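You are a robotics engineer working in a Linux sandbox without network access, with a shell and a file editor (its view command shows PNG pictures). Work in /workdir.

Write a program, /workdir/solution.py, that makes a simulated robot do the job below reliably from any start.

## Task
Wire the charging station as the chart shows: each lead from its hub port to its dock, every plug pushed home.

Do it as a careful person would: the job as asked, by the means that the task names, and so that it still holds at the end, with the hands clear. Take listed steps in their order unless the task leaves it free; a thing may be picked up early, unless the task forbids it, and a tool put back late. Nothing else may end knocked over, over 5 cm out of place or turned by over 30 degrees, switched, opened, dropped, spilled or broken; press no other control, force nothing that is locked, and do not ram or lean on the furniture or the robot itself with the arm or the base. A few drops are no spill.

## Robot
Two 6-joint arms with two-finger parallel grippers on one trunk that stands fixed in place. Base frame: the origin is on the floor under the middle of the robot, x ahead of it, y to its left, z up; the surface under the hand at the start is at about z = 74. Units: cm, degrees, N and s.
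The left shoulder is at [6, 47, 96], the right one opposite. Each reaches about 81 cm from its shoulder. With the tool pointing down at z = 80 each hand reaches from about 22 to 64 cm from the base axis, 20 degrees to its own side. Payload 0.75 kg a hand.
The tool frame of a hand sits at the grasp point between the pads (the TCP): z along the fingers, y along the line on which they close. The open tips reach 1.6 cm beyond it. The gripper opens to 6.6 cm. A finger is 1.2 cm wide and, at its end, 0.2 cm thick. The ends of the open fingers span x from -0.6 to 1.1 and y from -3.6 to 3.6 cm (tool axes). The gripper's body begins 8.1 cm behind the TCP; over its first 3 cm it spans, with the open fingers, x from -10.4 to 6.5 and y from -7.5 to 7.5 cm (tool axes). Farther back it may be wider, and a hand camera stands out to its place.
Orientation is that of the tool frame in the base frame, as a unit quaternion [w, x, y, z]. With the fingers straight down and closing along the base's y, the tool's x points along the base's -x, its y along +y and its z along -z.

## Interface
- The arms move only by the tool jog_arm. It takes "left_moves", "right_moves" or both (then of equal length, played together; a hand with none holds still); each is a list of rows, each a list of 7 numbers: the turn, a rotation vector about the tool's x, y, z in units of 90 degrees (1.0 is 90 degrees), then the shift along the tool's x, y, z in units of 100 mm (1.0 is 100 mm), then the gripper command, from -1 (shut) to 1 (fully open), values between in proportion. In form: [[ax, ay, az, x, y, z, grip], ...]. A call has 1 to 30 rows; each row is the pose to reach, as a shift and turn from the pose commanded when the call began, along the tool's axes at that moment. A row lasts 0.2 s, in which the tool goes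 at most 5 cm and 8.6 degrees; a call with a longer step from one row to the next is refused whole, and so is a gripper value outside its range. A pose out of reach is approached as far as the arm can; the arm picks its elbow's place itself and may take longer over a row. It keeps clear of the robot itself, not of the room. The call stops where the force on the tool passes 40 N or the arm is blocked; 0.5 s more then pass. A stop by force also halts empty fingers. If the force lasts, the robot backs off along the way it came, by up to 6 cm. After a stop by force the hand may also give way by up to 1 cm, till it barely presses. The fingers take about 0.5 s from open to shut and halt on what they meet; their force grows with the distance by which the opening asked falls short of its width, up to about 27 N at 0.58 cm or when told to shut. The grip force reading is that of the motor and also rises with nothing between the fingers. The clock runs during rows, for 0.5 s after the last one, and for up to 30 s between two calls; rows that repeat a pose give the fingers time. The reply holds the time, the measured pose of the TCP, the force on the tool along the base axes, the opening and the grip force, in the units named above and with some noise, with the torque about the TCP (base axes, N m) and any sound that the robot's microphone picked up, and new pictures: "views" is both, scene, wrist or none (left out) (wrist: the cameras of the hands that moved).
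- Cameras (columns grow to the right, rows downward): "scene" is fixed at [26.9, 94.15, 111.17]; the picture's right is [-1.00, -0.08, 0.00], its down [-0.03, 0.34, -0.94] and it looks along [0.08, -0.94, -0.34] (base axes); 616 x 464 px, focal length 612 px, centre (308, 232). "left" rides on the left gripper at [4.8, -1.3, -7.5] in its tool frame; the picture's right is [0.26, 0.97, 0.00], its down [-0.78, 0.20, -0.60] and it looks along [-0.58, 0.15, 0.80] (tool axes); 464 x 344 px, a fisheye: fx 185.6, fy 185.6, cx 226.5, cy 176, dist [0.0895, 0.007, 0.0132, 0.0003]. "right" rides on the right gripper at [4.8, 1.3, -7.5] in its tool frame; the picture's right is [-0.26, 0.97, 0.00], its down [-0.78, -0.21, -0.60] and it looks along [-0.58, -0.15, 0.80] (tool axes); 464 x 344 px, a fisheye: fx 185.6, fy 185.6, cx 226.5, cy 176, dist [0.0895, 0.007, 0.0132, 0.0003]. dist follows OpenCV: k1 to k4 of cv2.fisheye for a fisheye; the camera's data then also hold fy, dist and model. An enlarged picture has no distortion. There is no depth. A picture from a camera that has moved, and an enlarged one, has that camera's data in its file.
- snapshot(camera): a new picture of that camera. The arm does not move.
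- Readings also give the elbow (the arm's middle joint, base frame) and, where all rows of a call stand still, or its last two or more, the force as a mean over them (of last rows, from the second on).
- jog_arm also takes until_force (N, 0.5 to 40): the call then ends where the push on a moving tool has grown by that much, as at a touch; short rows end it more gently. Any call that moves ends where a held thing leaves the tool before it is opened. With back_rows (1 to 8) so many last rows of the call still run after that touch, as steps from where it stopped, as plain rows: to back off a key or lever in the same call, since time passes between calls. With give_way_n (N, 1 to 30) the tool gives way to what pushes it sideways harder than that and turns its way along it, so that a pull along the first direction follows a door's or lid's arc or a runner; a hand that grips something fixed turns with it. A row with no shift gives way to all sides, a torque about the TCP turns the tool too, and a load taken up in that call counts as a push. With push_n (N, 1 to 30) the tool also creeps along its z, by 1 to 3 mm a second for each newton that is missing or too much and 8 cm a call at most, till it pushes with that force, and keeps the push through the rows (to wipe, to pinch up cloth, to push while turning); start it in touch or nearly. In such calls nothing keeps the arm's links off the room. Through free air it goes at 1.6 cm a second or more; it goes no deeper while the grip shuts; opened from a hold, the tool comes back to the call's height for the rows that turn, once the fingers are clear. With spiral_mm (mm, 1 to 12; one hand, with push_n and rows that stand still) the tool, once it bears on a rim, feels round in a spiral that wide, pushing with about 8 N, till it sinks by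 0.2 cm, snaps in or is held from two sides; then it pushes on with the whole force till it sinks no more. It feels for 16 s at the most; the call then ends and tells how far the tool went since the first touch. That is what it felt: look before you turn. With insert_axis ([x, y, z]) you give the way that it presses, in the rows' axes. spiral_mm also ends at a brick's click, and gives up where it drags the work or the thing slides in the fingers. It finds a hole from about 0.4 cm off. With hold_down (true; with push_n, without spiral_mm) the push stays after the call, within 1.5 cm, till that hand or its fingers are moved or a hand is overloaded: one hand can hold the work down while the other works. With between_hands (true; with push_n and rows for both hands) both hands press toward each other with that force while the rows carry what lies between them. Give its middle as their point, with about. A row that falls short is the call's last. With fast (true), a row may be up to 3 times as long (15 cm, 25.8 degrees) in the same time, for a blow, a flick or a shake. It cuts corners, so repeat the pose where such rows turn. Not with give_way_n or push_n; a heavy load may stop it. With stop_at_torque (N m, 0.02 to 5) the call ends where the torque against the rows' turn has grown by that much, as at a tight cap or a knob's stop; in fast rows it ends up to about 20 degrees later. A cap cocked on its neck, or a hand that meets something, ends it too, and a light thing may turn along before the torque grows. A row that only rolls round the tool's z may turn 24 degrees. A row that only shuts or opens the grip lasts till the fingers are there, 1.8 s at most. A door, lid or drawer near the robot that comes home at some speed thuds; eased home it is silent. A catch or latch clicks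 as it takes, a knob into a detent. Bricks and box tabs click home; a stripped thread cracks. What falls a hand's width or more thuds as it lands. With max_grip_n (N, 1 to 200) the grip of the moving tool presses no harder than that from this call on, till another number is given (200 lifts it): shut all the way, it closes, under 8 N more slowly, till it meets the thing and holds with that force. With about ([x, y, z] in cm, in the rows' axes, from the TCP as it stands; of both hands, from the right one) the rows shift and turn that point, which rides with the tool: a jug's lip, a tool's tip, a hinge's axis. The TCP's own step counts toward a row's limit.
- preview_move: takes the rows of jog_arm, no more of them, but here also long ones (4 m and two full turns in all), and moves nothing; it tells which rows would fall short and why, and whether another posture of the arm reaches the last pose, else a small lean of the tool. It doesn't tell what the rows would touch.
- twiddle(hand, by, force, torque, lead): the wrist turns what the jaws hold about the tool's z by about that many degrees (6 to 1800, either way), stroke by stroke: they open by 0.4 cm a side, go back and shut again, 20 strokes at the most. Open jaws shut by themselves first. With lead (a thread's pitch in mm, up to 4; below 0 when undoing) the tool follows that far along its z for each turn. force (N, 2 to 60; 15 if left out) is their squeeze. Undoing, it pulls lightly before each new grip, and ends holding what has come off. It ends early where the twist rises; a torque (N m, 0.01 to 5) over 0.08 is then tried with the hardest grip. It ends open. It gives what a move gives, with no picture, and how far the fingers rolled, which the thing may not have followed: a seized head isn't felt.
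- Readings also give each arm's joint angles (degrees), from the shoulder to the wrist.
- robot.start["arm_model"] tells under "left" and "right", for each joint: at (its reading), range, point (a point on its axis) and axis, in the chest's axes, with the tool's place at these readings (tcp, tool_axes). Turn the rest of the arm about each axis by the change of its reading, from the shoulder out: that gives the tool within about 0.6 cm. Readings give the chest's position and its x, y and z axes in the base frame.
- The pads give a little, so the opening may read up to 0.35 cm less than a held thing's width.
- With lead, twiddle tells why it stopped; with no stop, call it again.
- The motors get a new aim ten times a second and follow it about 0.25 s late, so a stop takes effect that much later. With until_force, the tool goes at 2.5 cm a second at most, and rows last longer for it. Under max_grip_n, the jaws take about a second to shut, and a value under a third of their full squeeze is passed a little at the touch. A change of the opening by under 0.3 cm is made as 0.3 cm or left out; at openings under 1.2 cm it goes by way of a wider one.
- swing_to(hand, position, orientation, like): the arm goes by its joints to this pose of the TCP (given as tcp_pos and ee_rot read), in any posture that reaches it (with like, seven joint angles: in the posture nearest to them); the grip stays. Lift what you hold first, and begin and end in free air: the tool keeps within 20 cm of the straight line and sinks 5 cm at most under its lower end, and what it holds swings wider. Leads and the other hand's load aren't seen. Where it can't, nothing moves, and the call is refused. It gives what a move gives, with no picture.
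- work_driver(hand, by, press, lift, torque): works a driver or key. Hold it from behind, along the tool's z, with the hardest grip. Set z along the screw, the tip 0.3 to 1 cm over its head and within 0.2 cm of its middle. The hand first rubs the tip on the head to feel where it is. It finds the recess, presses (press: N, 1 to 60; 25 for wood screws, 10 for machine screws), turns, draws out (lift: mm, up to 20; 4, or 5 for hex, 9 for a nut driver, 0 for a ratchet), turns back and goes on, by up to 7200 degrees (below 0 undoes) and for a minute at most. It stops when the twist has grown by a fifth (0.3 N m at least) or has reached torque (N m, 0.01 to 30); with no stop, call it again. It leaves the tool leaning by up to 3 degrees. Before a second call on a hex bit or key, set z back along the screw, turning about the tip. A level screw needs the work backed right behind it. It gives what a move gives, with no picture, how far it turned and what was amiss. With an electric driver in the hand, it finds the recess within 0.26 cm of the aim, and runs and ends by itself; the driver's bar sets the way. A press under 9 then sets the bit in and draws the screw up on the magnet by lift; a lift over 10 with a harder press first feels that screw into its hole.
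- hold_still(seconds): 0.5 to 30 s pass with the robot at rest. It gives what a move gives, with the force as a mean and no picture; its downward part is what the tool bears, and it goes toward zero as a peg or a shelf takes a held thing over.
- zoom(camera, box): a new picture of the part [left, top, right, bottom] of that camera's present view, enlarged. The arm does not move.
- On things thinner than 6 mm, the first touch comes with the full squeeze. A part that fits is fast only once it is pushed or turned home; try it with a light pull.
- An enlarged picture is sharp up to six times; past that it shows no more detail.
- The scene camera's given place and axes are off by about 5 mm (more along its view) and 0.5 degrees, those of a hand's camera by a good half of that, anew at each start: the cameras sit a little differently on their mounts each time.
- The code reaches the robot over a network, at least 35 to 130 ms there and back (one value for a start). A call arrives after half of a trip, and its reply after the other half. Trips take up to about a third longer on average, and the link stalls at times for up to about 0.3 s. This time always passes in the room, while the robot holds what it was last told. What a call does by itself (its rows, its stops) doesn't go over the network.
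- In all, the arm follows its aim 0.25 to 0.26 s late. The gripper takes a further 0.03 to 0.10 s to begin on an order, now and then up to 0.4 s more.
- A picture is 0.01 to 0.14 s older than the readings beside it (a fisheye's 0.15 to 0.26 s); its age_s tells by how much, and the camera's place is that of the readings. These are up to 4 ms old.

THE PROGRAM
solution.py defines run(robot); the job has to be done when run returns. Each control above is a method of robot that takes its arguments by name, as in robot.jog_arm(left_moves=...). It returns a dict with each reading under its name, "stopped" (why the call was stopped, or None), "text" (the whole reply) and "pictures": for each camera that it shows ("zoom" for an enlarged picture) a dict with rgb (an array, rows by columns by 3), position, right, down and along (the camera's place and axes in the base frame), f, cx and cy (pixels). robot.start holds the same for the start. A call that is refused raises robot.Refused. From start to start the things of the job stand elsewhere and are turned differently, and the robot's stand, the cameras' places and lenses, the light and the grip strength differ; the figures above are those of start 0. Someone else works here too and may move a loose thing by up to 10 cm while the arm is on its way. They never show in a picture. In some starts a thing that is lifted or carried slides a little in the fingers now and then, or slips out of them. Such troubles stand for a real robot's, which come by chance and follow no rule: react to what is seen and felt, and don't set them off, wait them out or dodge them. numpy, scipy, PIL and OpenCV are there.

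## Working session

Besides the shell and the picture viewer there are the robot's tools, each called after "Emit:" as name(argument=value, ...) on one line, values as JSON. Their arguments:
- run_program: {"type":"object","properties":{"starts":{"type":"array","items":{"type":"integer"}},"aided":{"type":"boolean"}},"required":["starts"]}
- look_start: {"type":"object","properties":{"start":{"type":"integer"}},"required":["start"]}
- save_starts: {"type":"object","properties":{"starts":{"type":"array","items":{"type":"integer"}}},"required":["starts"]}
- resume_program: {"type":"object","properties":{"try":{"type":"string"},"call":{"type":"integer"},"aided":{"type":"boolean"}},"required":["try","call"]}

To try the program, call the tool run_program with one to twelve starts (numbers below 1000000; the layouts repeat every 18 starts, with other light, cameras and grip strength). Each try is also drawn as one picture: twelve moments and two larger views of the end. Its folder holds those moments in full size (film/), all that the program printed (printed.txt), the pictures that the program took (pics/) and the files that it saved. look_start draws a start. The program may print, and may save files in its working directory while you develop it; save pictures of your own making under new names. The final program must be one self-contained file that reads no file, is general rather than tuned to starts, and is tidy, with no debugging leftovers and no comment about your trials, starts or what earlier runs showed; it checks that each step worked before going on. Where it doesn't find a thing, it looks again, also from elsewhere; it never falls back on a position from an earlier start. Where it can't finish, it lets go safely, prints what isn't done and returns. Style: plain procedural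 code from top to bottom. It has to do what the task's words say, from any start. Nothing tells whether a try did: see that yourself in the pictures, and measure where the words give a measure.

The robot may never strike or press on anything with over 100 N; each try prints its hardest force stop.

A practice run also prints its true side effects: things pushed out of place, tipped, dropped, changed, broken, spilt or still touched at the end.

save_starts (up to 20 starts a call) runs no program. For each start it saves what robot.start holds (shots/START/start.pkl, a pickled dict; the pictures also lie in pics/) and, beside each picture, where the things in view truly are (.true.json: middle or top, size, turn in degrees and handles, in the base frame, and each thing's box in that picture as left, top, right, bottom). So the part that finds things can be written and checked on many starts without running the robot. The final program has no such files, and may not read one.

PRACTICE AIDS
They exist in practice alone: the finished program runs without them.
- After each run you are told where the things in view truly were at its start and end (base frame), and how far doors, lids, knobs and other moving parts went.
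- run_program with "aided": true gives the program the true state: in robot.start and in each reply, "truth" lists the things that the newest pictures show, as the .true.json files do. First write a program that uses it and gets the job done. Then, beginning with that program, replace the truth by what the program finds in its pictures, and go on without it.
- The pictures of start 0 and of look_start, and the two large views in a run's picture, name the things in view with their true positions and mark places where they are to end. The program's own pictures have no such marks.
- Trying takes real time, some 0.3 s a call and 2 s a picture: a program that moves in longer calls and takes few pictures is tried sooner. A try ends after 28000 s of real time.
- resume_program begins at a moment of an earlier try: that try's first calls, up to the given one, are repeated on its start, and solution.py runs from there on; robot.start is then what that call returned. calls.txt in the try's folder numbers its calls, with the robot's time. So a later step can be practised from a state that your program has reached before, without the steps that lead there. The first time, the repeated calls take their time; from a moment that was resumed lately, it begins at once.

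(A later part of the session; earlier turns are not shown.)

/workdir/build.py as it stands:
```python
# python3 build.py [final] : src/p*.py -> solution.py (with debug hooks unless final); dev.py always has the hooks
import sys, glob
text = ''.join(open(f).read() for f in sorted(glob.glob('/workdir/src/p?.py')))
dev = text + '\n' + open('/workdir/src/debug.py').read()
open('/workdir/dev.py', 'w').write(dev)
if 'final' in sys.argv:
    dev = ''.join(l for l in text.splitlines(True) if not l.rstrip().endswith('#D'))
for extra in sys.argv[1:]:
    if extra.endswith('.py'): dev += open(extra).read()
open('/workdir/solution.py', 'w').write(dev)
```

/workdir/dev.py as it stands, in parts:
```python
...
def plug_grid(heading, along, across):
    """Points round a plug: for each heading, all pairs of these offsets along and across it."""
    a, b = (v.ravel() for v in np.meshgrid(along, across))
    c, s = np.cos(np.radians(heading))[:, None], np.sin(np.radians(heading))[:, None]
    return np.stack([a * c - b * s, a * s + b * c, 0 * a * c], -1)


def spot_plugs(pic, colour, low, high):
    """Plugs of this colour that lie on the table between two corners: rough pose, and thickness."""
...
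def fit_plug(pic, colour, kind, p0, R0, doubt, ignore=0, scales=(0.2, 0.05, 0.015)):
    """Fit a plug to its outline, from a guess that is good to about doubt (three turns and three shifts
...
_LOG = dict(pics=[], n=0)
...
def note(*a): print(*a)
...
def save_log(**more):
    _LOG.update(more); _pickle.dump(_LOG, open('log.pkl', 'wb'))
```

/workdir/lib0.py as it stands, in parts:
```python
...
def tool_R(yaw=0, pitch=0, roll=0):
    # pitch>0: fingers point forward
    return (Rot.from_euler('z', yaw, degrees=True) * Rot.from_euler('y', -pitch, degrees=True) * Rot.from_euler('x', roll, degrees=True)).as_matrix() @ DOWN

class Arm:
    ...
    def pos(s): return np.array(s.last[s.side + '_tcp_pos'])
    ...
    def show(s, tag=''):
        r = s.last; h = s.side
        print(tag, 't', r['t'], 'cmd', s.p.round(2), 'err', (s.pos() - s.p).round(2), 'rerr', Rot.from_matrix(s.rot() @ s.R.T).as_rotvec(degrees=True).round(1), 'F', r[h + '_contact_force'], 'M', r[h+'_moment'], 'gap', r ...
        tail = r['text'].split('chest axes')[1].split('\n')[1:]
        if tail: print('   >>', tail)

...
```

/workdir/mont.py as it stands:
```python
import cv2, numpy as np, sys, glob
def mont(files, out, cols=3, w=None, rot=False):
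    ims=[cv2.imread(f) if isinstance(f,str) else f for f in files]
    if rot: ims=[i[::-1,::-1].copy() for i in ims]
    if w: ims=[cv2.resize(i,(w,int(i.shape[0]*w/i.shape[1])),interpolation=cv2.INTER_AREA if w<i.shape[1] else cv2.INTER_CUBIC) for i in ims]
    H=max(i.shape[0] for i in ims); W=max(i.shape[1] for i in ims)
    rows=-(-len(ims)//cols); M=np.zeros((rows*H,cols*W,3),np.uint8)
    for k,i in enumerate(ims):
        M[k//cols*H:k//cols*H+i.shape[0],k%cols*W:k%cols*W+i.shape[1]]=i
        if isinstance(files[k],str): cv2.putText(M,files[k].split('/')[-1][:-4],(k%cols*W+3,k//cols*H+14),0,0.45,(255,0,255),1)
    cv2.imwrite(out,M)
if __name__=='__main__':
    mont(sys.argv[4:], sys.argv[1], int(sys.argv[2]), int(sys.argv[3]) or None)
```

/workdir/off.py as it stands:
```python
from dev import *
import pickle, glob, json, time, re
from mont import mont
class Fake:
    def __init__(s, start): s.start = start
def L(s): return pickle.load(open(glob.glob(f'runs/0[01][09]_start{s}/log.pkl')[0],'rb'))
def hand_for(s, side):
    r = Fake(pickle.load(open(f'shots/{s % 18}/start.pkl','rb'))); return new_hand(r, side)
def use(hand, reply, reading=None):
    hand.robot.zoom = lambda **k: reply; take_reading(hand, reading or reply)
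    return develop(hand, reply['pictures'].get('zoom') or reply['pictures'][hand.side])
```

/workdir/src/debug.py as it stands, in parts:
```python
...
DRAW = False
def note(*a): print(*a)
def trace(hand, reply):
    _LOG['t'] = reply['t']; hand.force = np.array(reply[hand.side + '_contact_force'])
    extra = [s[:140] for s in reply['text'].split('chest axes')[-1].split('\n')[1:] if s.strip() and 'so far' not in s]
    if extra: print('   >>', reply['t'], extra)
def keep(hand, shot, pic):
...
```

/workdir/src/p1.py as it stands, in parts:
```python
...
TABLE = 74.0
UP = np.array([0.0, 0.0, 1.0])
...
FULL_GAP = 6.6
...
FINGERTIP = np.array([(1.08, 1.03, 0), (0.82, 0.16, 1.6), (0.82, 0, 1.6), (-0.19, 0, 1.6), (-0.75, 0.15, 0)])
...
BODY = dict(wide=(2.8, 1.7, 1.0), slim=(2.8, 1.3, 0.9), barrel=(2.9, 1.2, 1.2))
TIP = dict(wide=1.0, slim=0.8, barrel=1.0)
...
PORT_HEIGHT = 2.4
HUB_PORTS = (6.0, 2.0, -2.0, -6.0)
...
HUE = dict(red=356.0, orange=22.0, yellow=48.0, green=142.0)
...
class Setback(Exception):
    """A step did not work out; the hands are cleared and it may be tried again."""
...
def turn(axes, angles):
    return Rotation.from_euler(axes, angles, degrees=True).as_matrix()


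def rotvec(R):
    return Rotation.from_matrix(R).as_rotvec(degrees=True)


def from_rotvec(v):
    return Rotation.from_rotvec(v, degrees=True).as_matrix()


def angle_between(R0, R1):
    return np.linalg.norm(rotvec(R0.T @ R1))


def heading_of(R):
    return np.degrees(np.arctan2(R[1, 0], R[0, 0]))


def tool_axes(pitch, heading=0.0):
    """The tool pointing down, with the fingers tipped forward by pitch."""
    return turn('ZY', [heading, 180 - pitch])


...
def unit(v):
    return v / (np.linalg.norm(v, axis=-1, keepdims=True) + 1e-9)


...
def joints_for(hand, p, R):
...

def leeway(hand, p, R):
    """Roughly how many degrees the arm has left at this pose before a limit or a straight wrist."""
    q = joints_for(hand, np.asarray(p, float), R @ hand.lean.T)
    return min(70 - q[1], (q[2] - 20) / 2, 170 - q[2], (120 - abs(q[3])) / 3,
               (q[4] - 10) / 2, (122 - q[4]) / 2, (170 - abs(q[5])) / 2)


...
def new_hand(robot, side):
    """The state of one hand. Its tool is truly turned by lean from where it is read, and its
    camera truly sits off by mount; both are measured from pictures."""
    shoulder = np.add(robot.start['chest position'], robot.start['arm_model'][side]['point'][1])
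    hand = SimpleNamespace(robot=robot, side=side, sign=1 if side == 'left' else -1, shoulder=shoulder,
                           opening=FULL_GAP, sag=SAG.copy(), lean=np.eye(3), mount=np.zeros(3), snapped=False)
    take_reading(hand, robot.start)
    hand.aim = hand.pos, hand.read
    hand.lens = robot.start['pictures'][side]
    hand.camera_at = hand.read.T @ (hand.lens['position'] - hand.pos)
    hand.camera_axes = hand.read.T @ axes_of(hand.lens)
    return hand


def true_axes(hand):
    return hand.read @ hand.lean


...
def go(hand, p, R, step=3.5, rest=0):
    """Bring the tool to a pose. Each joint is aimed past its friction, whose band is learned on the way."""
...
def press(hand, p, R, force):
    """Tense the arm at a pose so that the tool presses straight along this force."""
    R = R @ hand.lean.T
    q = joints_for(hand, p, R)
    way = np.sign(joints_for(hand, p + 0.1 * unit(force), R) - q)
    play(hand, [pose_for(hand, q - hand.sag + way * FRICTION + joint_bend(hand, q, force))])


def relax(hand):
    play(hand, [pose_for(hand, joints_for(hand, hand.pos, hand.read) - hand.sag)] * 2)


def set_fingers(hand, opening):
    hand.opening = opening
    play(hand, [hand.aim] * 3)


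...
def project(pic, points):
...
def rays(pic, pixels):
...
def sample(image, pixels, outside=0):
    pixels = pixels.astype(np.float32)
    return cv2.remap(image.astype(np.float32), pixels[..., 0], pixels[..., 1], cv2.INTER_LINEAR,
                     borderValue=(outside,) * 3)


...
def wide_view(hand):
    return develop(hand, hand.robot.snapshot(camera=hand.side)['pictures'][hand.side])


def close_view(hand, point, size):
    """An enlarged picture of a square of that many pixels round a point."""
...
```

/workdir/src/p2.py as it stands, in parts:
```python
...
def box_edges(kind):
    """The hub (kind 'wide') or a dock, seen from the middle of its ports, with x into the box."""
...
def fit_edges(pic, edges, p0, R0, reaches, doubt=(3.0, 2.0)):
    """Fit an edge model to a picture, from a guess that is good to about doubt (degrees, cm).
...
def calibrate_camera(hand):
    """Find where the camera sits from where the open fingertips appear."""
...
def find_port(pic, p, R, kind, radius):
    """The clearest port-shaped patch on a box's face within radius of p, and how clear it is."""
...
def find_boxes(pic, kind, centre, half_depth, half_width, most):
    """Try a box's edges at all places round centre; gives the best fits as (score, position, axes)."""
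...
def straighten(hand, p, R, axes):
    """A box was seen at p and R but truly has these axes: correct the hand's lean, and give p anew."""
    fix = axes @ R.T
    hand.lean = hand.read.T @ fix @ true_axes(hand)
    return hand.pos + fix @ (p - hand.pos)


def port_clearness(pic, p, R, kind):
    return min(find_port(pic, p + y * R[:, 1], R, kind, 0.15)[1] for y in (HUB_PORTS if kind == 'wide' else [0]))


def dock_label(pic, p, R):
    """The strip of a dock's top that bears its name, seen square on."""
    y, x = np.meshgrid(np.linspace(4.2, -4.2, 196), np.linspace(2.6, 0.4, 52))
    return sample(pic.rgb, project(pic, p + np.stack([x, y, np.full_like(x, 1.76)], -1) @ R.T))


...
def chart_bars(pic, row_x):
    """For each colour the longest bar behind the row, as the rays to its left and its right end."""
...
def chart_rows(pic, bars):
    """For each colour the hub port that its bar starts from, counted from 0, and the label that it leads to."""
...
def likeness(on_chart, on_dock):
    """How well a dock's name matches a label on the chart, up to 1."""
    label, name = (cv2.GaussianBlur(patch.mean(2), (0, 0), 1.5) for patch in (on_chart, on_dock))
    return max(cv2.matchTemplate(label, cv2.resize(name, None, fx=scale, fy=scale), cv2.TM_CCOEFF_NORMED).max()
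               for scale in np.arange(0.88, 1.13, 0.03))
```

```bash
cd /workdir && cat > src/p4.py <<'EOF'
# ---------------------------------------------------------------- reach

def grip_for(kind, pitch, back=1.6):
    """A plug's pose in the tool frame, held that far behind its front with the tips level with its underside."""
    R = tool_axes(pitch)
    above = BODY[kind][2] / 2 - 0.5 * abs(np.sin(np.radians(pitch)))
    return FINGERTIP[2:4].mean(0) + R.T @ [back, 0, above], R.T


def tool_for(p, R, grip):
    axes = R @ grip[1].T
    return p - axes @ grip[0], axes


def room_at(hand, p, R, grip, lean=None):
    """The arm's leeway when it holds a plug at this pose, and just above it."""
    tool, axes = tool_for(p, R, grip)
    axes = axes @ (hand.lean if lean is None else lean).T
    return min(leeway(hand, tool, axes), leeway(hand, tool + 8 * UP, axes))


def best_pitch(room, liked=35, pitches=range(5, 50, 5)):
    """The pitch nearest to the liked one at which room(pitch) is ample, and that room."""
    return max(((pitch, room(pitch)) for pitch in pitches), key=lambda o: min(o[1], 6) - 0.04 * abs(o[0] - liked))


def rise(hand, height):
    if hand.pos[2] < height - 1:
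        p, R = np.r_[hand.pos[:2], height], true_axes(hand)
        go(hand, p, R, step=2.5)


def park(hand):
    """Bring the open hand to its own side, high up, from where it overlooks the leads."""
    spot = np.array([41.0, 27.0 * hand.sign, TABLE + 27])
    if np.linalg.norm(hand.pos - spot) > 3:
        rise(hand, TABLE + 9)
        hand.opening, hand.lean = FULL_GAP, hand.usual_lean
        go(hand, spot, tool_axes(-14), rest=2)


def make_way(hands, worker):
    for hand in hands:
        if hand is not worker:
            park(hand)


def nearer(hands, y):
    return min(hands, key=lambda hand: abs(hand.shoulder[1] - y))


# ---------------------------------------------------------------- survey of the station

def look_down_on(hand, spot, offset, size):
    """Look at a place on the row from in front and above."""
    eye = spot + offset
    pitch, room = best_pitch(lambda pitch: min(leeway(hand, at, tool_axes(pitch) @ hand.lean.T) for at in (eye, spot - [3, 0, 0])))
    while leeway(hand, eye, tool_axes(pitch) @ hand.lean.T) < 1 and np.linalg.norm(eye - spot) < 25:
        eye = eye + unit(hand.shoulder - eye)
    go(hand, eye, tool_axes(pitch), rest=2)
    return close_view(hand, spot + [1.5, 0, 0], size)


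def study(hands, hand, box, kinds):
    """Look at a box from near by, and note its place and the hand's lean there. Tells if it is a box."""
    make_way(hands, hand)
    hub = kinds == ['wide']
    for offset in ([-3, 0, 11], [-6, 2 * hand.sign, 12]):
        pic = look_down_on(hand, box.p, offset, 210 if hub else 160)
        fits = [(score, port_clearness(pic, p, R, kind), kind, p, R) for kind in kinds
                for score, p, R in find_boxes(pic, kind, box.p, 3.5, 7 if hub else 3.5, 10 if hub else 4)]
        if fits:
            score, clear, kind, p, R = max(fits, key=lambda fit: fit[0] + 0.05 * min(fit[1], 8))
            fit_edges(pic, box_edges(kind), p, R, (2,)); show(pic, 'study')  #D
            note('study', hand.side, kind, p.round(2), rotvec(R).round(1), round(score, 2), round(clear, 1))  #D
            if score > 0.62 and clear > 3:
                box.kind, box.label = kind, dock_label(pic, p, R)
                box.p = box.at[hand.side] = straighten(hand, p, R, np.eye(3))
                box.lean[hand.side] = hand.lean
                return True
    return False


def new_box(p):
    return SimpleNamespace(p=np.r_[p[:2], TABLE + PORT_HEIGHT], at={}, lean={})


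def find_hub(hands):
    for x, y in [(x, y) for x in (52, 44, 60) for y in (6, -8, 20, -22)]:
        hand, spot = nearer(hands, y), np.array([x, y, TABLE + PORT_HEIGHT])
        make_way(hands, hand)
        pic = look_down_on(hand, spot, [-7, 0, 17], 230)
        fits = find_boxes(pic, 'wide', spot, 10, 13, 8)
        show(pic, 'hub')  #D
        if fits and fits[0][0] > 0.45:
            hub = new_box(fits[0][1])
            if study(hands, hand, hub, ['wide']):
                return hub
    raise Setback('the hub was not found')


def find_docks(hands, hub):
    """Walk along the row on both sides of the hub, and again in other steps while docks are missing."""
    docks = []
    for first_step, stride in ((20, 15), (16, 10)):
        for way in (1, -1):
            y = hub.p[1] + way * first_step
            while abs(y) < 62 and len(docks) < len(HUB_PORTS):
                hand, spot = nearer(hands, y), np.r_[hub.p[0], y, TABLE + PORT_HEIGHT]
                make_way(hands, hand)
                pic = look_down_on(hand, spot, [-5, 0, 15], 190)
                fits = find_boxes(pic, 'barrel', spot, 5, 9, 8)
                show(pic, 'walk')  #D
                y += way * stride
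                for score, p, _ in sorted(fits, key=lambda fit: way * fit[1][1] // 8 - fit[0]):
                    free = abs(p[1] - hub.p[1]) > 12 and all(abs(p[1] - dock.p[1]) > 8 for dock in docks)
                    if score > 0.55 and free:
                        dock = new_box(p)
                        if study(hands, nearer(hands, p[1]), dock, ['slim', 'barrel']):
                            docks.append(dock)
                            y = dock.p[1] + way * stride
    if len(docks) < len(HUB_PORTS):
        raise Setback('not all docks were found')
    return docks


def read_chart(hands, hub, docks):
    """For each lead's colour the number of its hub port, from 0, and its dock."""
    for y, pitch in ((8, 52), (-6, 52), (20, 45), (-18, 45), (6, 62), (-6, 40)):
        hand = nearer(hands, y)
        make_way(hands, hand)
        rise(hand, TABLE + 18)
        go(hand, [hub.p[0] - 9, y, TABLE + 30], tool_axes(pitch), rest=2)
        wide = wide_view(hand)
        bars = chart_bars(wide, hub.p[0])
        show(wide, 'chart')  #D
        if len(bars) < len(HUE):
            continue
        ends = np.array(list(bars.values()))
        pixels = project(wide, wide.at + np.vstack([ends[:, 0], 2 * ends[:, 1] - ends[:, 0]]))
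        middle = wide.at + rays(wide, (pixels.min(0) + pixels.max(0)) / 2)
        pic = close_view(hand, middle, min(np.ptp(pixels, axis=0).max() + 50, 300))
        bars = chart_bars(pic, hub.p[0])
        rows = chart_rows(pic, bars) if len(bars) == len(HUE) else None
        show(pic, 'chart')  #D
        if rows:
            scores = np.array([[likeness(label, dock.label) for dock in docks] for _, label in rows.values()])
            lines, chosen = linear_sum_assignment(-scores)
            note('chart', [(c, int(rows[c][0]), round(docks[k].p[1])) for c, k in zip(rows, chosen)], scores[lines, chosen].round(2))  #D
            if np.sort(scores[lines, chosen])[1] > 0.72:
                return {colour: (rows[colour][0], docks[k]) for colour, k in zip(rows, chosen)}
    raise Setback('the chart could not be read')


def plan_jobs(hands, hub, docks, wiring):
    """One job for each plug: where its port is for each hand that may serve it."""
    places = np.array([box.p for box in [hub] + docks])
    axes = turn('z', -np.degrees(np.arctan(np.polyfit(places[:, 1], places[:, 0], 1)[0])))
    note('row heading', heading_of(axes).round(1))  #D
    jobs = []
    for colour, (number, dock) in sorted(wiring.items(), key=lambda item: item[1][0]):
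        ends = []
        for box, across, name in ((hub, HUB_PORTS[number], f'hub port {number + 1}'), (dock, 0.0, 'its dock')):
            ports = {side: p + across * axes[:, 1] for side, p in box.at.items()}
            levers = {hand.side: abs(ports[hand.side][1] - hand.shoulder[1]) for hand in hands if hand.side in ports}
            able = [hand for hand in hands if levers.get(hand.side, 999) <= max(min(levers.values()), 48)]
            edges = box_edges(box.kind) - np.r_[0, across, 0, 0, across, 0, 0, 0, 0, 0]
            ends.append(SimpleNamespace(name=f'the {colour} lead in {name}', colour=colour, kind=box.kind, axes=axes,
                                        edges=edges, port=ports, lean=dict(box.lean), lever=levers, hands=able,
                                        p=box.p + across * axes[:, 1], home=False, visited=None))
        ends[0].mate, ends[1].mate = ends[1], ends[0]
        jobs += ends
    return jobs


# ---------------------------------------------------------------- finding a plug, and a way to its port

def direct_route(job, p, R):
    """A hand and pitch that can take a plug from this pose to its port, if there are any."""
    routes = []
    for hand in job.hands:
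        def room(pitch):
            grip = grip_for(job.kind, pitch)
            return min(room_at(hand, p, R, grip), room_at(hand, job.port[hand.side], job.axes, grip, job.lean[hand.side]) + 1)

        pitch, spare = best_pitch(room)
        if spare > 2:
            routes.append(SimpleNamespace(hand=hand, pitch=pitch, spots=None, merit=min(spare, 6) - job.lever[hand.side] / 4))
    return max(routes, key=lambda route: route.merit, default=None)


def relay_route(hands, job, p, R):
    """A hand and pitch that can take a plug from this pose to places from where there is a direct route."""
    if not hasattr(job, 'spots'):
        spots = [np.array([x, y, TABLE + BODY[job.kind][2] / 2]) for x in np.arange(job.p[0] - 8, 31, -3)
                 for y in np.arange(job.p[1] - 30, job.p[1] + 31, 3)]
        job.spots = [spot for spot in spots if np.linalg.norm(spot - job.mate.p) < 30 or not job.mate.home]
        job.spots = [spot for spot in job.spots if all(direct_route(job, spot + [1, side, 0], job.axes) for side in (-2, 2))]
    routes = []
    for hand in hands:
        for pitch in range(-25, 50, 10):
            grip = grip_for(job.kind, pitch)
            spare = room_at(hand, p, R, grip)
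            if spare > 0:
                spots = [spot for spot in job.spots if room_at(hand, spot, job.axes, grip) > 3]
                merit = min(spare, 6) + 0.2 * min(len(spots), 15) - 0.04 * abs(pitch - 25)
                routes += [SimpleNamespace(hand=hand, pitch=pitch, spots=spots, merit=merit)] * bool(spots)
    return max(routes, key=lambda route: route.merit, default=None)


def route_for(hands, job, plug):
    p, R = np.r_[plug.p[:2], TABLE + 0.5], turn('z', heading_of(plug.R))
    return direct_route(job, p, R) or relay_route(hands, job, p, R)


def identify(pic, job, near, radius):
    """The job's plug, if it lies within radius of near: its outline tells it from the lead's other plug."""
    doubt = np.array([5, 4, 15, 1, 1, 0.8])
    best = None
    for spot in spot_plugs(pic, job.colour, near - radius, near + radius):
        fits = [fit_plug(pic, job.colour, kind, spot.p, spot.R, doubt, pic.finger[1] | pic.finger[-1])
                for kind in (job.mate.kind, job.kind)]
        note('   fits', [(f.kind, f.p.round(1), rotvec(f.R).round(), round(f.length, 1), round(f.share, 2)) for f in fits])  #D
        if fits[1].length > max(fits[0].length, 3.5) and (best is None or fits[1].length > best.length):
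            best = fits[1]
    show(pic, 'plug')  #D
    return best


def look_closer(hands, hand, pitch, job, plug):
    make_way(hands, hand)
    rise(hand, TABLE + 8)
    hand.opening, hand.lean = FULL_GAP, hand.usual_lean
    p, R = tool_for(np.r_[plug.p[:2], TABLE + 9], turn('z', heading_of(plug.R)), grip_for(job.kind, pitch))
    go(hand, p, R, rest=2)
    middle = plug.p - 1.4 * plug.R[:, 0]
    return identify(close_view(hand, middle, 200), job, middle, 10)


def lead_views(hands, job):
    """Wide views of the table: from where the hands park, then from other places."""
    make_way(hands, None)
    yield [(hand, wide_view(hand)) for hand in hands]
    for x, y, pitch in ((36, 8, 0), (40, 45, 5), (40, -45, 5), (28, 25, -10), (28, -25, -10), (42, -8, 20), (48, 30, 10), (48, -30, 10)):
        hand = nearer(hands, y)
        make_way(hands, hand)
        rise(hand, TABLE + 9)
        go(hand, [x, y, TABLE + 20], tool_axes(pitch), rest=2)
        yield [(hand, wide_view(hand))]


def find_plug(hands, job):
    """Find the job's plug on the table. Gives its pose, as seen by the hand that is to take it, and the route."""
    for views in lead_views(hands, job):
        guesses = []
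        for hand, pic in views:
            show(pic, 'leads')  #D
            for spot in spot_plugs(pic, job.colour, (16, hand.pos[1] - 35), (job.p[0] + 8, hand.pos[1] + 35)):
                spot.odds = ((1 if job.kind == 'wide' else -1) * spot.thickness + 0.5 * spot.merit
                             - 3 * (job.mate.home and np.linalg.norm((spot.p - job.mate.p)[:2]) < 6))
                spot.distance = np.linalg.norm(spot.p - pic.at)
                guesses.append(spot)
        guesses = [g for g in guesses if not any(np.linalg.norm(g.p - h.p) < 6 and h.distance < g.distance - 2 for h in guesses)]
        note('guesses', [(g.p[:2].round(), round(heading_of(g.R)), round(g.thickness, 1), round(g.odds, 1)) for g in guesses])  #D
        for plug in sorted(guesses, key=lambda guess: -guess.odds)[:3]:
            looker = None
            for _ in range(3):
                route = route_for(hands, job, plug) if plug else None
                if route is None:
                    break
                if route.hand is looker:
                    return plug, route
                looker = route.hand
                plug = look_closer(hands, looker, route.pitch, job, plug)
    raise Setback('the plug was not found within reach')


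# ---------------------------------------------------------------- picking up and putting down

def clutter(pic, p, R, along, across, colours):
    """The share of a patch of the table, given round a plug's pose, that is covered by leads."""
    points = p + plug_grid([heading_of(R)], along, across)
    return sample(np.any([pic.lead[colour] for colour in colours], 0), project(pic, points)).mean()


def take_hold(hand, job, plug, pitch, height):
    """Lower the fingers round a plug, clear of other leads, and shut them. Gives the grip."""
    width = BODY[job.kind][1]
    hand.opening = width + 1.8
    for _ in range(3):
        p, R = tool_for(plug.p, turn('z', heading_of(plug.R)), grip_for(job.kind, pitch))
        go(hand, p + height * UP, R, step=2.5, rest=2)
        pic = close_view(hand, plug.p - 1.6 * plug.R[:, 0], 120)
        guess, ignore = plug, pic.finger[1] | pic.finger[-1]
        plug = fit_plug(pic, job.colour, job.kind, guess.p, guess.R, np.array([4, 4, 8, 0.6, 0.6, 0.6]), ignore, (0.5, 0.2, 0.05, 0.015))
        note('   near', plug.p.round(2), rotvec(plug.R).round(), round(plug.length, 1), round(plug.share, 2)); show(pic, 'near')  #D
        if plug.length < 3.5:
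            plug = identify(pic, job, guess.p, 6)
            if plug is None:
                raise Setback('the plug is no longer where it was seen')
        elif np.linalg.norm(plug.p - guess.p) < 1 and angle_between(plug.R, guess.R) < 12:
            break
    level, floor = turn('z', heading_of(plug.R)), plug.p - (BODY[job.kind][2] / 2 - 0.25) * UP

    def crowding(choice):
        back, spare = choice
        lane = np.linspace(width / 2 + 0.25, (width + spare) / 2 + 0.45, 6)
        covered = clutter(pic, floor, level, np.linspace(-0.9, 0.8, 9) - back, np.r_[lane, -lane], HUE)
        return covered + 0.03 * abs(back - 1.6) + 0.01 * (1.6 - spare)

    back, spare = min([(back, spare) for back in (1.3, 1.6, 1.9, 2.2) for spare in (0.9, 1.6)], key=crowding)
    note('   grip', back, spare, round(crowding((back, spare)), 2))  #D
    grip = grip_for(job.kind, pitch, back)
    if spare < 1.5:
        set_fingers(hand, width + spare)
    p, R = tool_for(plug.p, level, grip)
    go(hand, p + 0.8 * UP, R, step=1.5)
    go(hand, p, R, step=0.5)
    note('   down', (hand.pos - p).round(2), hand.force)  #D
    set_fingers(hand, 0)
    check_hold(hand)
    return grip


def check_hold(hand):
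    if hand.squeeze < 8 or hand.gap < 0.6:
        raise Setback('the plug is not in the fingers')


def measure_grip(hand, job, grip, pic):
    """Where the plug sits in the fingers. The pads fix its side position and two of its turns."""
    R = true_axes(hand)
    pitch = np.degrees(np.arctan2(grip[1][2, 0], -grip[1][0, 0]))
    plug = fit_plug(pic, job.colour, job.kind, hand.pos + R @ (grip[0] * [1, 0, 1]), R @ tool_axes(pitch).T,
                    np.array([0.7, 5, 0.7, 0.4, 0.04, 0.25]), pic.finger[-hand.sign])
    grip = R.T @ (plug.p - hand.pos), R.T @ plug.R
    note('   held', grip[0].round(2), Rotation.from_matrix(tool_axes(0) @ grip[1]).as_euler('ZYX', degrees=True).round(1), round(plug.length, 1), round(plug.share, 2), hand.gap, hand.squeeze)  #D
    return grip if plug.length > 2.5 else None


def pick(hand, job, plug, pitch):
    grip = take_hold(hand, job, plug, pitch, 2.5)
    go(hand, hand.pos + 5 * UP, true_axes(hand), step=2, rest=2)
    check_hold(hand)
    pic = close_view(hand, hand.pos + true_axes(hand) @ (grip[0] - 1.6 * grip[1][:, 0]), 100)
    measured = measure_grip(hand, job, grip, pic)
    show(pic, 'held')  #D
    if measured is None or abs(hand.gap + 0.1 - BODY[job.kind][1]) > 0.25:
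        return grip, False
    return measured, True


def put_down(hand, job, grip, spots):
    """Lay the plug on the clearest of these spots."""
    spot = min(spots, key=lambda spot: np.linalg.norm(spot - np.mean(spots, 0)))
    go(hand, *tool_for(spot + 6 * UP, job.axes, grip), step=3, rest=2)
    pic = wide_view(hand)
    others = [colour for colour in HUE if colour != job.colour]

    def crowding(place):
        return (clutter(pic, place, job.axes, np.arange(-4.5, 2, 0.25), np.arange(-2.5, 2.6, 0.25), others)
                + 0.3 * clutter(pic, place, job.axes, np.arange(-7, 3, 0.25), np.arange(-4.5, 4.6, 0.25), others)
                + 0.002 * np.linalg.norm(place - spot))

    spot = min(spots, key=crowding)
    note('   put', spot.round(1), round(crowding(spot), 3)); show(pic, 'put')  #D
    go(hand, *tool_for(spot + 2.5 * UP, job.axes, grip), step=2.5)
    go(hand, *tool_for(spot - 0.2 * UP, job.axes, grip), step=1)
    note('   down', (hand.pos - tool_for(spot, job.axes, grip)[0]).round(2), hand.force)  #D
    let_go(hand)


def let_go(hand):
    relax(hand)
    set_fingers(hand, min(hand.gap + 1.3, FULL_GAP))
    go(hand, hand.pos + [-1, 0, 6], true_axes(hand), step=1.5)


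# ---------------------------------------------------------------- plugging in

def sight_port(hand, job, grip, radius):
    """Measure the port and the held plug in one picture. Gives the grip, and the line of sight to the port."""
    check_hold(hand)
    port = job.port[hand.side]
    pic = close_view(hand, (port + hand.pos) / 2 + 0.3 * UP, 130)
    grip = measure_grip(hand, job, grip, pic)
    spot, clear = find_port(pic, port, job.axes, job.kind, radius)
    drawn = getattr(pic, 'drawn', None)  #D
    fits = [fit_edges(pic, job.edges, start, job.axes, (8, 5, 3, 2), doubt=(1.0, 0.5)) for start in (spot, port)]
    p, R, score = max(fits, key=lambda fit: fit[2])
    fit_edges(pic, job.edges, p, R, (2,), doubt=(.01, .001)); show(pic, 'port')  #D
    note('   port', (p - port).round(2), rotvec(R @ job.axes.T).round(1), [round(f[2], 2) for f in fits], round(clear, 1), (spot - p).round(2))  #D
    if grip is None:
        raise Setback('the plug sits askew in the fingers')
    if score > 0.25:
        job.port[hand.side] = straighten(hand, p, R, job.axes)
    return grip, unit(p - pic.at)


def standoff(hand, job, grip):
    """Where the held plug is from its port, along the port's axes."""
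    return job.axes.T @ (hand.pos + true_axes(hand) @ grip[0] - job.port[hand.side])


def drive_home(hand, job, axes, forces):
    """Push along the port with rising force until the plug snaps in."""
    for force in forces:
        if not hand.snapped and force * job.lever[hand.side] < 1080:
            press(hand, hand.pos + 0.1 * job.axes[:, 0], axes, force * job.axes[:, 0])
            note('      f', force, standoff(hand, job, _LOG['grip']).round(2), hand.force, hand.gap)  #D
    return hand.snapped


def plug_in(hand, job, grip):
    """Line the held plug up with its port and push it home; after a miss, look again and aim anew."""
    tip, aside = TIP[job.kind], -hand.sign

    def tool_at(gap, y=0.0, z=0.0):
        return tool_for(job.port[hand.side] + job.axes @ [-tip - gap, y, z], job.axes, grip)

    hand.lean, job.visited = job.lean[hand.side], hand
    go(hand, *tool_at(5.5, 0.8 * aside, 3.5), step=3)
    go(hand, *tool_at(3.2, 0.7 * aside, 0.8), step=1.5, rest=2)
    grip, _ = sight_port(hand, job, grip, 1.8)
    bias = np.zeros(3)
    for nudge in np.array([(0, 0), (0, 0), (0, 1), (0, -1), (1, 0), (-1, 0), (0, 2), (0, -2)]) * 0.13:
        go(hand, *tool_at(1.8, 0.4 * aside, 0.2), step=1, rest=2)
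        grip, sight = sight_port(hand, job, grip, 0.6)
        _LOG['grip'] = grip  #D
        y, z = bias[1:] + nudge
        for gap in (1.1, 0.6, 0.3, 0.12):
            go(hand, *tool_at(gap - bias[0], y, z), step=1)
            note('      at', gap, standoff(hand, job, grip).round(2))  #D
        hand.snapped = False
        p, axes = tool_at(-0.05 - bias[0], y, z)
        press(hand, p, axes, 3 * job.axes[:, 0])
        touch = standoff(hand, job, grip)[0]
        note('      f', 3, standoff(hand, job, grip).round(2), hand.force)  #D
        drive_home(hand, job, axes, (6, 10))
        depth = standoff(hand, job, grip)[0]
        if hand.snapped or depth > touch + 0.1 or depth > 0.3 - tip:
            drive_home(hand, job, axes, range(13, 41, 3))
            note('   RESULT', job.colour, job.kind, hand.side, 'snap' if hand.snapped else 'stuck', standoff(hand, job, grip).round(2))  #D
            return
        note('   MISS', job.colour, job.kind, hand.side, standoff(hand, job, grip).round(2))  #D
        bias = job.axes.T @ sight / (job.axes[:, 0] @ sight) * np.clip(touch + tip, -0.3, 0.3)
        relax(hand)
        go(hand, *tool_at(1.0, y, z), step=0.7)
        go(hand, *tool_at(2.8, 0.7 * aside, 0.6), step=1.5)
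    raise Setback('the plug did not find its port')


def inspect(hand, job):
    """Look at the port from above. Gives the plug in it, if there is one, and notes if it is home."""
    hand.lean, hand.opening = job.lean[hand.side], FULL_GAP
    rise(hand, TABLE + 8)
    port = job.port[hand.side]
    pic = look_down_on(hand, port - [2.5, 0, 0], [1, 0, 6.5], 170)
    p, R, score = max((fit_edges(pic, job.edges, port + shift, job.axes, (14, 8, 5, 3, 2), doubt=(2.0, 0.7))
                       for shift in np.array([(0, 0, 0), (0.6, 0, 0), (-0.6, 0, 0)])), key=lambda fit: fit[2])
    fit_edges(pic, job.edges, p, R, (2,), doubt=(.01, .001))  #D
    plug = fit_plug(pic, job.colour, job.kind, p - 0.3 * R[:, 0], R, np.array([2, 3, 3, 0.5, 0.08, 0.08]), pic.finger[1] | pic.finger[-1])
    off = R.T @ (plug.p - p)
    note('   inspect', job.colour, job.kind, (p - port).round(2), round(score, 2), off.round(2), round(plug.length, 1), round(plug.share, 2)); show(pic, 'inspect')  #D
    there = plug.length > 3.5 and np.abs(off[1:]).max() < 0.5 and off[0] > -TIP[job.kind]
    job.home = there and off[0] > -0.33
    return plug if there else None


def connect(hands, job):
    """Get one plug home, from wherever it is now."""
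    if job.visited:
        hand = job.visited
        make_way(hands, hand)
        plug = inspect(hand, job)
        if plug and not job.home:
            pitch, _ = best_pitch(lambda pitch: room_at(hand, plug.p, job.axes, grip_for(job.kind, pitch)))
            _LOG['grip'] = grip_for(job.kind, pitch)  #D
            take_hold(hand, job, plug, pitch, 3.0)
            hand.snapped = False
            drive_home(hand, job, true_axes(hand), range(4, 41, 3))
            let_go(hand)
            inspect(hand, job)
        if plug:
            return
        job.visited = None
    for _ in range(4):
        plug, route = find_plug(hands, job)
        hand = route.hand
        note('route', hand.side, route.pitch, 'relay' if route.spots else 'direct', plug.p.round(1), round(heading_of(plug.R)))  #D
        grip, sound = pick(hand, job, plug, route.pitch)
        if sound and not route.spots:
            plug_in(hand, job, grip)
            let_go(hand)
            inspect(hand, job)
            return
        put_down(hand, job, grip, route.spots or [plug.p])


def recover(hands):
    """After a setback: lower whatever is held to the table, let go and lift the hands clear."""
    for hand in hands:
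        for _ in range(3):
            try:
                if hand.opening == 0:
                    let_go(hand)
                park(hand)
                break
            except (Setback, hand.robot.Refused) as trouble:
                print('while clearing the', hand.side, 'hand:', trouble)


# ---------------------------------------------------------------- the job

def survey(hands):
    for hand in hands:
        for spot in ([30, 33 * hand.sign, TABLE + 24], [34, 42 * hand.sign, TABLE + 20]):
            go(hand, spot, tool_axes(-8), rest=2)
            if calibrate_camera(hand):
                break
    hub = find_hub(hands)
    for hand in hands:
        if hand.side not in hub.at and abs(hub.p[1] - hand.shoulder[1]) < 58:
            study(hands, hand, hub, ['wide'])
    docks = find_docks(hands, hub)
    for hand in hands:
        leans = [rotvec(box.lean[hand.side]) for box in [hub] + docks if hand.side in box.lean]
        hand.usual_lean = from_rotvec(np.mean(leans or [np.zeros(3)], 0))
        note('leans', hand.side, np.round(leans, 1).tolist())  #D
    return plan_jobs(hands, hub, docks, read_chart(hands, hub, docks))


def run(robot):
    hands = [new_hand(robot, side) for side in ('left', 'right')]
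    jobs = None
    for _ in range(2):
        try:
            jobs = jobs or survey(hands)
        except (Setback, robot.Refused) as trouble:
            print('Survey:', trouble)
            recover(hands)
    if jobs is None:
        print('Not done: no lead is connected, as the station could not be made out.')
        return

    for _ in range(3):
        for job in jobs:
            for _ in range(3):
                if not job.home:
                    note('JOB', job.name, _LOG['t'])  #D
                    try:
                        connect(hands, job)
                    except (Setback, robot.Refused) as trouble:
                        print(f'{job.name}: {trouble}')
                        recover(hands)
        break  #D
    recover(hands)
    missing = [job.name for job in jobs if not job.home]
    print('Not done: ' + '; '.join(missing) if missing else 'All plugs are home.')
    save_log()  #D
EOF
python3 - <<'EOF'
s=open('/workdir/src/p1.py').read()
s=s.replace('''def leeway(hand, p, R):
    """Roughly how many degrees the arm has left at this pose before a limit or a straight wrist."""
    q = joints_for(hand, np.asarray(p, float), R @ hand.lean.T)''','''def leeway(hand, p, R):
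    """Roughly how many degrees the arm has left at this read pose before a limit or a straight wrist."""
    q = joints_for(hand, p, R)''')
s=s.replace("lean=np.eye(3), mount","lean=np.eye(3), usual_lean=np.eye(3),\n                           mount")
open('/workdir/src/p1.py','w').write(s)
EOF
python3 build.py && python3 - <<'EOF'
from off import *
h=hand_for(0,'left'); t=time.time()
for i in range(1000): leeway(h,np.array([45.,5,77]),tool_axes(30))
print(time.time()-t)
g=grip_for('wide',30); print(g, np.degrees(np.arctan2(g[1][2,0],-g[1][0,0])), tool_axes(30).round(2))
from lib0 import tool_R; print(tool_R(0,30).round(2))
print(leeway(h,np.array([41.,27,101]),tool_axes(-14)), leeway(h,np.array([30.,33,98]),tool_axes(-8)), leeway(h,np.array([41.,8,104]),tool_axes(52)))
for x, y, pitch in ((36, 8, 0), (40, 45, 5), (40, -45, 5), (28, 25, -10), (28, -25, -10), (42, -8, 20), (48, 30, 10), (48, -30, 10)): print(round(leeway(h,np.array([x,abs(y),94.]),tool_axes(pitch)),1),end=' ')
for y,p in ((8, 52), (-6, 52), (20, 45), (-18, 45), (6, 62), (-6, 40)): print([round(leeway(h,np.array([x,abs(y),104.]),tool_axes(p)),1) for x in (35,47)])
EOF
```

```text
0.09082913398742676
(array([-1.19564065,  0.        ,  2.18349365]), array([[-0.8660254,  0.       , -0.5      ],
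       [ 0.       ,  1.       ,  0.       ],
       [ 0.5      ,  0.       , -0.8660254]])) 29.999999999999996 [[-0.87  0.    0.5 ]
 [ 0.    1.    0.  ]
 [-0.5   0.   -0.87]]
[[-0.87  0.    0.5 ]
 [ 0.    1.    0.  ]
 [-0.5   0.   -0.87]]
12.077805290154906 20.92830387933948 22.13746037859488
21.2 25.4 25.4 24.2 24.2 27.4 26.1 26.1 [np.float64(21.8), np.float64(22.9)]
[np.float64(22.0), np.float64(23.2)]
[np.float64(24.2), np.float64(19.6)]
[np.float64(24.4), np.float64(20.6)]
[np.float64(17.8), np.float64(18.2)]
[np.float64(25.6), np.float64(20.6)]
```

Emit:
run_program(starts=[0])

```text
start 0: the program ran to its end; ended at 185 s after 102 calls; force stops 0; side effects: none; picture: runs/021_start0/film.png
truly, at the start (base frame, cm): green lead middle [28.8, 21.4, 74.2]; green wide plug middle [36.9, 10.1, 74.5], turned -112.0 degrees; green slim plug middle [42.4, 24.0, 74.5], turned -112.0 degrees; red lead middle [26.5, 39.2, 74.2]; red wide plug middle [37.7, 31.0, 74.5], turned -94.0 degrees; red barrel plug middle [38.7, 46.0, 74.6], turned -94.0 degrees; yellow lead middle [27.6, -24.5, 74.2]; yellow wide plug middle [41.5, -25.1, 74.5], turned -125.0 degrees; yellow barrel plug middle [32.9, -37.4, 74.6], turned -125.0 degrees; orange lead middle [31.8, 7.6, 74.3]; orange wide plug middle [45.4, 10.8, 74.5], turned -110.0 degrees; orange slim plug middle [40.3, -3.3, 74.5], turned -110.0 degrees; wiring chart middle [73.1, -0.9, 87.3], turned -96.0 degrees
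truly, at the end (base frame, cm): green lead middle [28.8, 21.4, 74.2]; green wide plug middle [36.9, 10.1, 74.5], turned -112.0 degrees; green slim plug middle [42.4, 24.0, 74.5], turned -112.0 degrees; red lead middle [26.5, 39.2, 74.2]; red wide plug middle [37.7, 31.0, 74.5], turned -94.0 degrees; red barrel plug middle [38.7, 46.0, 74.6], turned -94.0 degrees; yellow lead middle [27.6, -24.5, 74.2]; yellow wide plug middle [41.5, -25.1, 74.5], turned -125.0 degrees; yellow barrel plug middle [32.9, -37.4, 74.6], turned -125.0 degrees; orange lead middle [31.8, 7.6, 74.3]; orange wide plug middle [45.4, 10.8, 74.5], turned -110.0 degrees; orange slim plug middle [40.3, -3.3, 74.5], turned -110.0 degrees
mount left [ 0.13 -0.36 -0.18] 1.0
mount right [ 0.2  -0.13  0.13] 1.0
study left wide [49.07  5.32 75.92] [-2.8  1.5  4. ] 0.99 14.7
study right wide [50.42  4.63 76.9 ] [ 0.3 -3.  -3.9] 0.99 13.4
study left barrel [49.23 25.05 76.03] [-3.4  0.7  4.6] 0.98 13.6
study left slim [49.47 39.29 76.39] [-1.9 -0.5 -0.7] 0.87 12.6
study right barrel [ 50.43 -14.93  76.45] [-1.4 -1.5 -3. ] 0.99 4.9
study right slim [ 50.11 -29.43  76.51] [0.4 0.8 0.6] 0.85 15.8
leans left [[0.0, -1.5, 4.9], [0.4, -0.7, 5.8], [-1.7, -0.2, 5.6]]
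leans right [[-2.6, 3.0, -3.0], [-2.9, 1.5, -1.7], [-2.2, 0.8, -1.4]]
Survey: the chart could not be read
mount left [ 0.15 -0.35 -0.2 ] 1.0
mount right [ 0.16 -0.18  0.13] 1.0
study left wide [49.21  5.79 75.99] [ 0.7  0.7 -0.1] 0.99 14.5
study right wide [50.11  4.89 76.82] [ 0.8 -1.3 -0.7] 0.99 14.1
study left barrel [49.44 25.54 76.14] [ 0.4 -0.2  0.8] 0.98 14.7
study left slim [49.42 39.32 76.4 ] [-2.  -0.4 -0.7] 0.86 12.8
study right barrel [ 50.27 -14.6   76.56] [-0.2 -0.4  0.1] 0.99 5.0
study right slim [ 50.04 -29.53  76.51] [0.1 1.4 0.6] 0.94 16.6
leans left [[0.1, -1.5, 5.0], [0.4, -0.5, 5.7], [-1.8, -0.3, 5.5]]
leans right [[-2.5, 3.0, -3.1], [-2.6, 2.2, -1.9], [-2.2, 0.8, -1.4]]
Survey: the chart could not be read
Not done: no lead is connected, as the station could not be made out.
```

```bash
cd /workdir && cat > m.py <<'EOF'
# python3 m.py run_glob pattern [cols width first count]
import sys,glob,cv2,numpy as np
from mont import mont
a=sys.argv; fs=sorted(f for pat in a[2].split(',') for f in glob.glob(f'runs/{a[1]}/d*{pat}*.jpg')); cols=int(a[3]) if len(a)>3 else 4; w=int(a[4]) if len(a)>4 else 400
first=int(a[5]) if len(a)>5 else 0; n=int(a[6]) if len(a)>6 else 12
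ims=[]
for f in fs[first:first+n]:
    r=cv2.imread(f); im=np.zeros((464,464,3),np.uint8); im[:r.shape[0],:r.shape[1]]=r
    cv2.putText(im,f.split('start')[1][:-4],(4,456),0,.6,(255,0,255),2); ims.append(im)
print(len(fs)); mont(ims,'v/a.png',cols,w)
EOF
python3 m.py 021_start0 chart 4 400 0 8
```

```text
12
```

View /workdir/v/a.png

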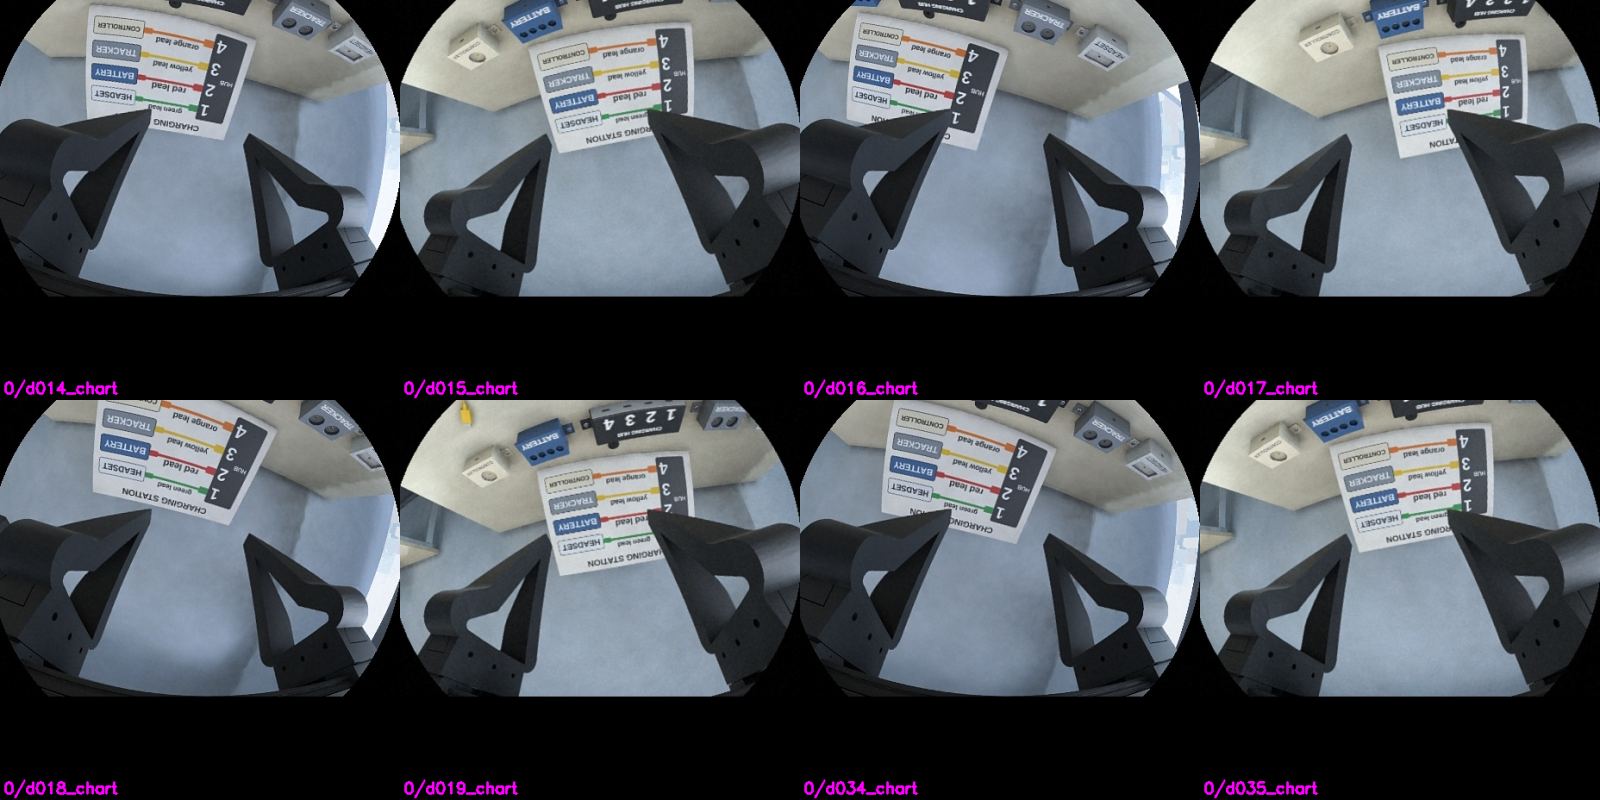

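```bash
cd /workdir && python3 - <<'EOF'
s=open('src/p4.py').read()
a=s.index("    for y, pitch in ((8, 52)"); b=s.index("    raise Setback('the chart could not be read')")
s=s[:a]+'''    for y, pitch in ((8, 55), (-4, 55), (20, 50), (-18, 50), (6, 65), (6, 42)):
        hand = nearer(hands, y)
        make_way(hands, hand)
        rise(hand, TABLE + 18)
        go(hand, [hub.p[0] - 10, y, TABLE + 30], tool_axes(pitch), rest=2)
        middle = np.array([hub.p[0] + 23, y, TABLE + 13])
        for size in (250, 200):
            pic = close_view(hand, middle, size)
            bars = chart_bars(pic, hub.p[0])
            rows = chart_rows(pic, bars) if len(bars) == len(HUE) else None
            show(pic, 'chart')  #D
            if rows:
                scores = np.array([[likeness(label, dock.label) for dock in docks] for _, label in rows.values()])
                lines, chosen = linear_sum_assignment(-scores)
                note('chart', [(c, int(rows[c][0]), round(docks[k].p[1])) for c, k in zip(rows, chosen)], scores[lines, chosen].round(2))  #D
                if np.sort(scores[lines, chosen])[1] > 0.72:
                    return {colour: (rows[colour][0], docks[k]) for colour, k in zip(rows, chosen)}
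            if bars:
                middle = pic.at + np.mean([right for _, right in bars.values()], 0)
'''+s[b:]
open('src/p4.py','w').write(s)
s=open('src/debug.py').read()
s=s.replace("def note(*a): print(*a)","_TXT = open('notes.txt', 'w') if __name__ != 'dev' else None\nnp.set_printoptions(suppress=True, linewidth=200, legacy='1.25')\ndef note(*a): print(*a, file=_TXT, flush=True)").replace("print('   >>'","note('   >>'")
open('src/debug.py','w').write(s)
s=open('src/p4.py').read()
s=s.replace("                        print(f'{job.name}: {trouble}')\n","                        print(f'{job.name}: {trouble}')\n                        note('SETBACK', trouble)  #D\n")
open('src/p4.py','w').write(s)
EOF
python3 build.py
```

```text
(no output)
```

Emit:
run_program(starts=[0])

```text
start 0: the program ran to its end; ended at 873 s after 730 calls; force stops 4, the hardest at 54 N; side effects: none; picture: runs/022_start0/film.png
truly, at the start (base frame, cm): green lead middle [28.8, 21.4, 74.2]; green wide plug middle [36.9, 10.1, 74.5], turned -112.0 degrees; green slim plug middle [42.4, 24.0, 74.5], turned -112.0 degrees; red lead middle [26.5, 39.2, 74.2]; red wide plug middle [37.7, 31.0, 74.5], turned -94.0 degrees; red barrel plug middle [38.7, 46.0, 74.6], turned -94.0 degrees; yellow lead middle [27.6, -24.5, 74.2]; yellow wide plug middle [41.5, -25.1, 74.5], turned -125.0 degrees; yellow barrel plug middle [32.9, -37.4, 74.6], turned -125.0 degrees; orange lead middle [31.8, 7.6, 74.3]; orange wide plug middle [45.4, 10.8, 74.5], turned -110.0 degrees; orange slim plug middle [40.3, -3.3, 74.5], turned -110.0 degrees; wiring chart middle [73.1, -0.9, 87.3], turned -96.0 degrees
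truly, at the end (base frame, cm): green lead middle [43.1, 18.8, 75.5]; green wide plug middle [47.9, -0.9, 78.7], turned -110.0 degrees; green slim plug middle [47.8, 38.9, 76.3], turned -73.0 degrees; red lead middle [38.0, 10.7, 74.8]; red wide plug middle [48.0, 7.0, 76.4], turned -89.0 degrees; red barrel plug middle [45.7, 26.8, 74.6], turned -40.0 degrees; yellow lead middle [38.4, -5.5, 74.7]; yellow wide plug middle [48.0, 3.0, 76.4], turned -90.0 degrees; yellow barrel plug middle [41.2, 0.3, 74.6], turned 10.0 degrees; orange lead middle [40.3, -11.9, 75.0]; orange wide plug middle [47.5, -0.2, 76.4], turned -110.0 degrees; orange slim plug middle [47.9, -29.4, 76.4], turned -92.0 degrees
the red lead in hub port 2: the plug did not find its port
the red lead in its dock: stopped in row 1 (left hand): the force on the tool passed its limit at 54 N (the readings are from after the stop); the commanded pose is now the measured one
the red lead in its dock: stopped in row 1 (left hand): the force on the tool passed its limit at 51 N (the readings are from after the stop); the commanded pose is now the measured one
the red lead in its dock: stopped in row 1 (left hand): the force on the tool passed its limit at 53 N (the readings are from after the stop); the commanded pose is now the measured one
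the yellow lead in its dock: the plug is no longer where it was seen
the yellow lead in its dock: the plug was not found within reach
the yellow lead in its dock: the plug is no longer where it was seen
the orange lead in hub port 4: stopped in row 5 (left hand): the force on the tool passed its limit at 40 N (the readings are from after the stop); the commanded pose is now the measured one
the orange lead in hub port 4: stopped in row 5 (left hand): the held thing left the tool; the commanded pose is now the measured one
Not done: the green lead in its dock; the red lead in its dock; the yellow lead in its dock; the orange lead in hub port 4
```

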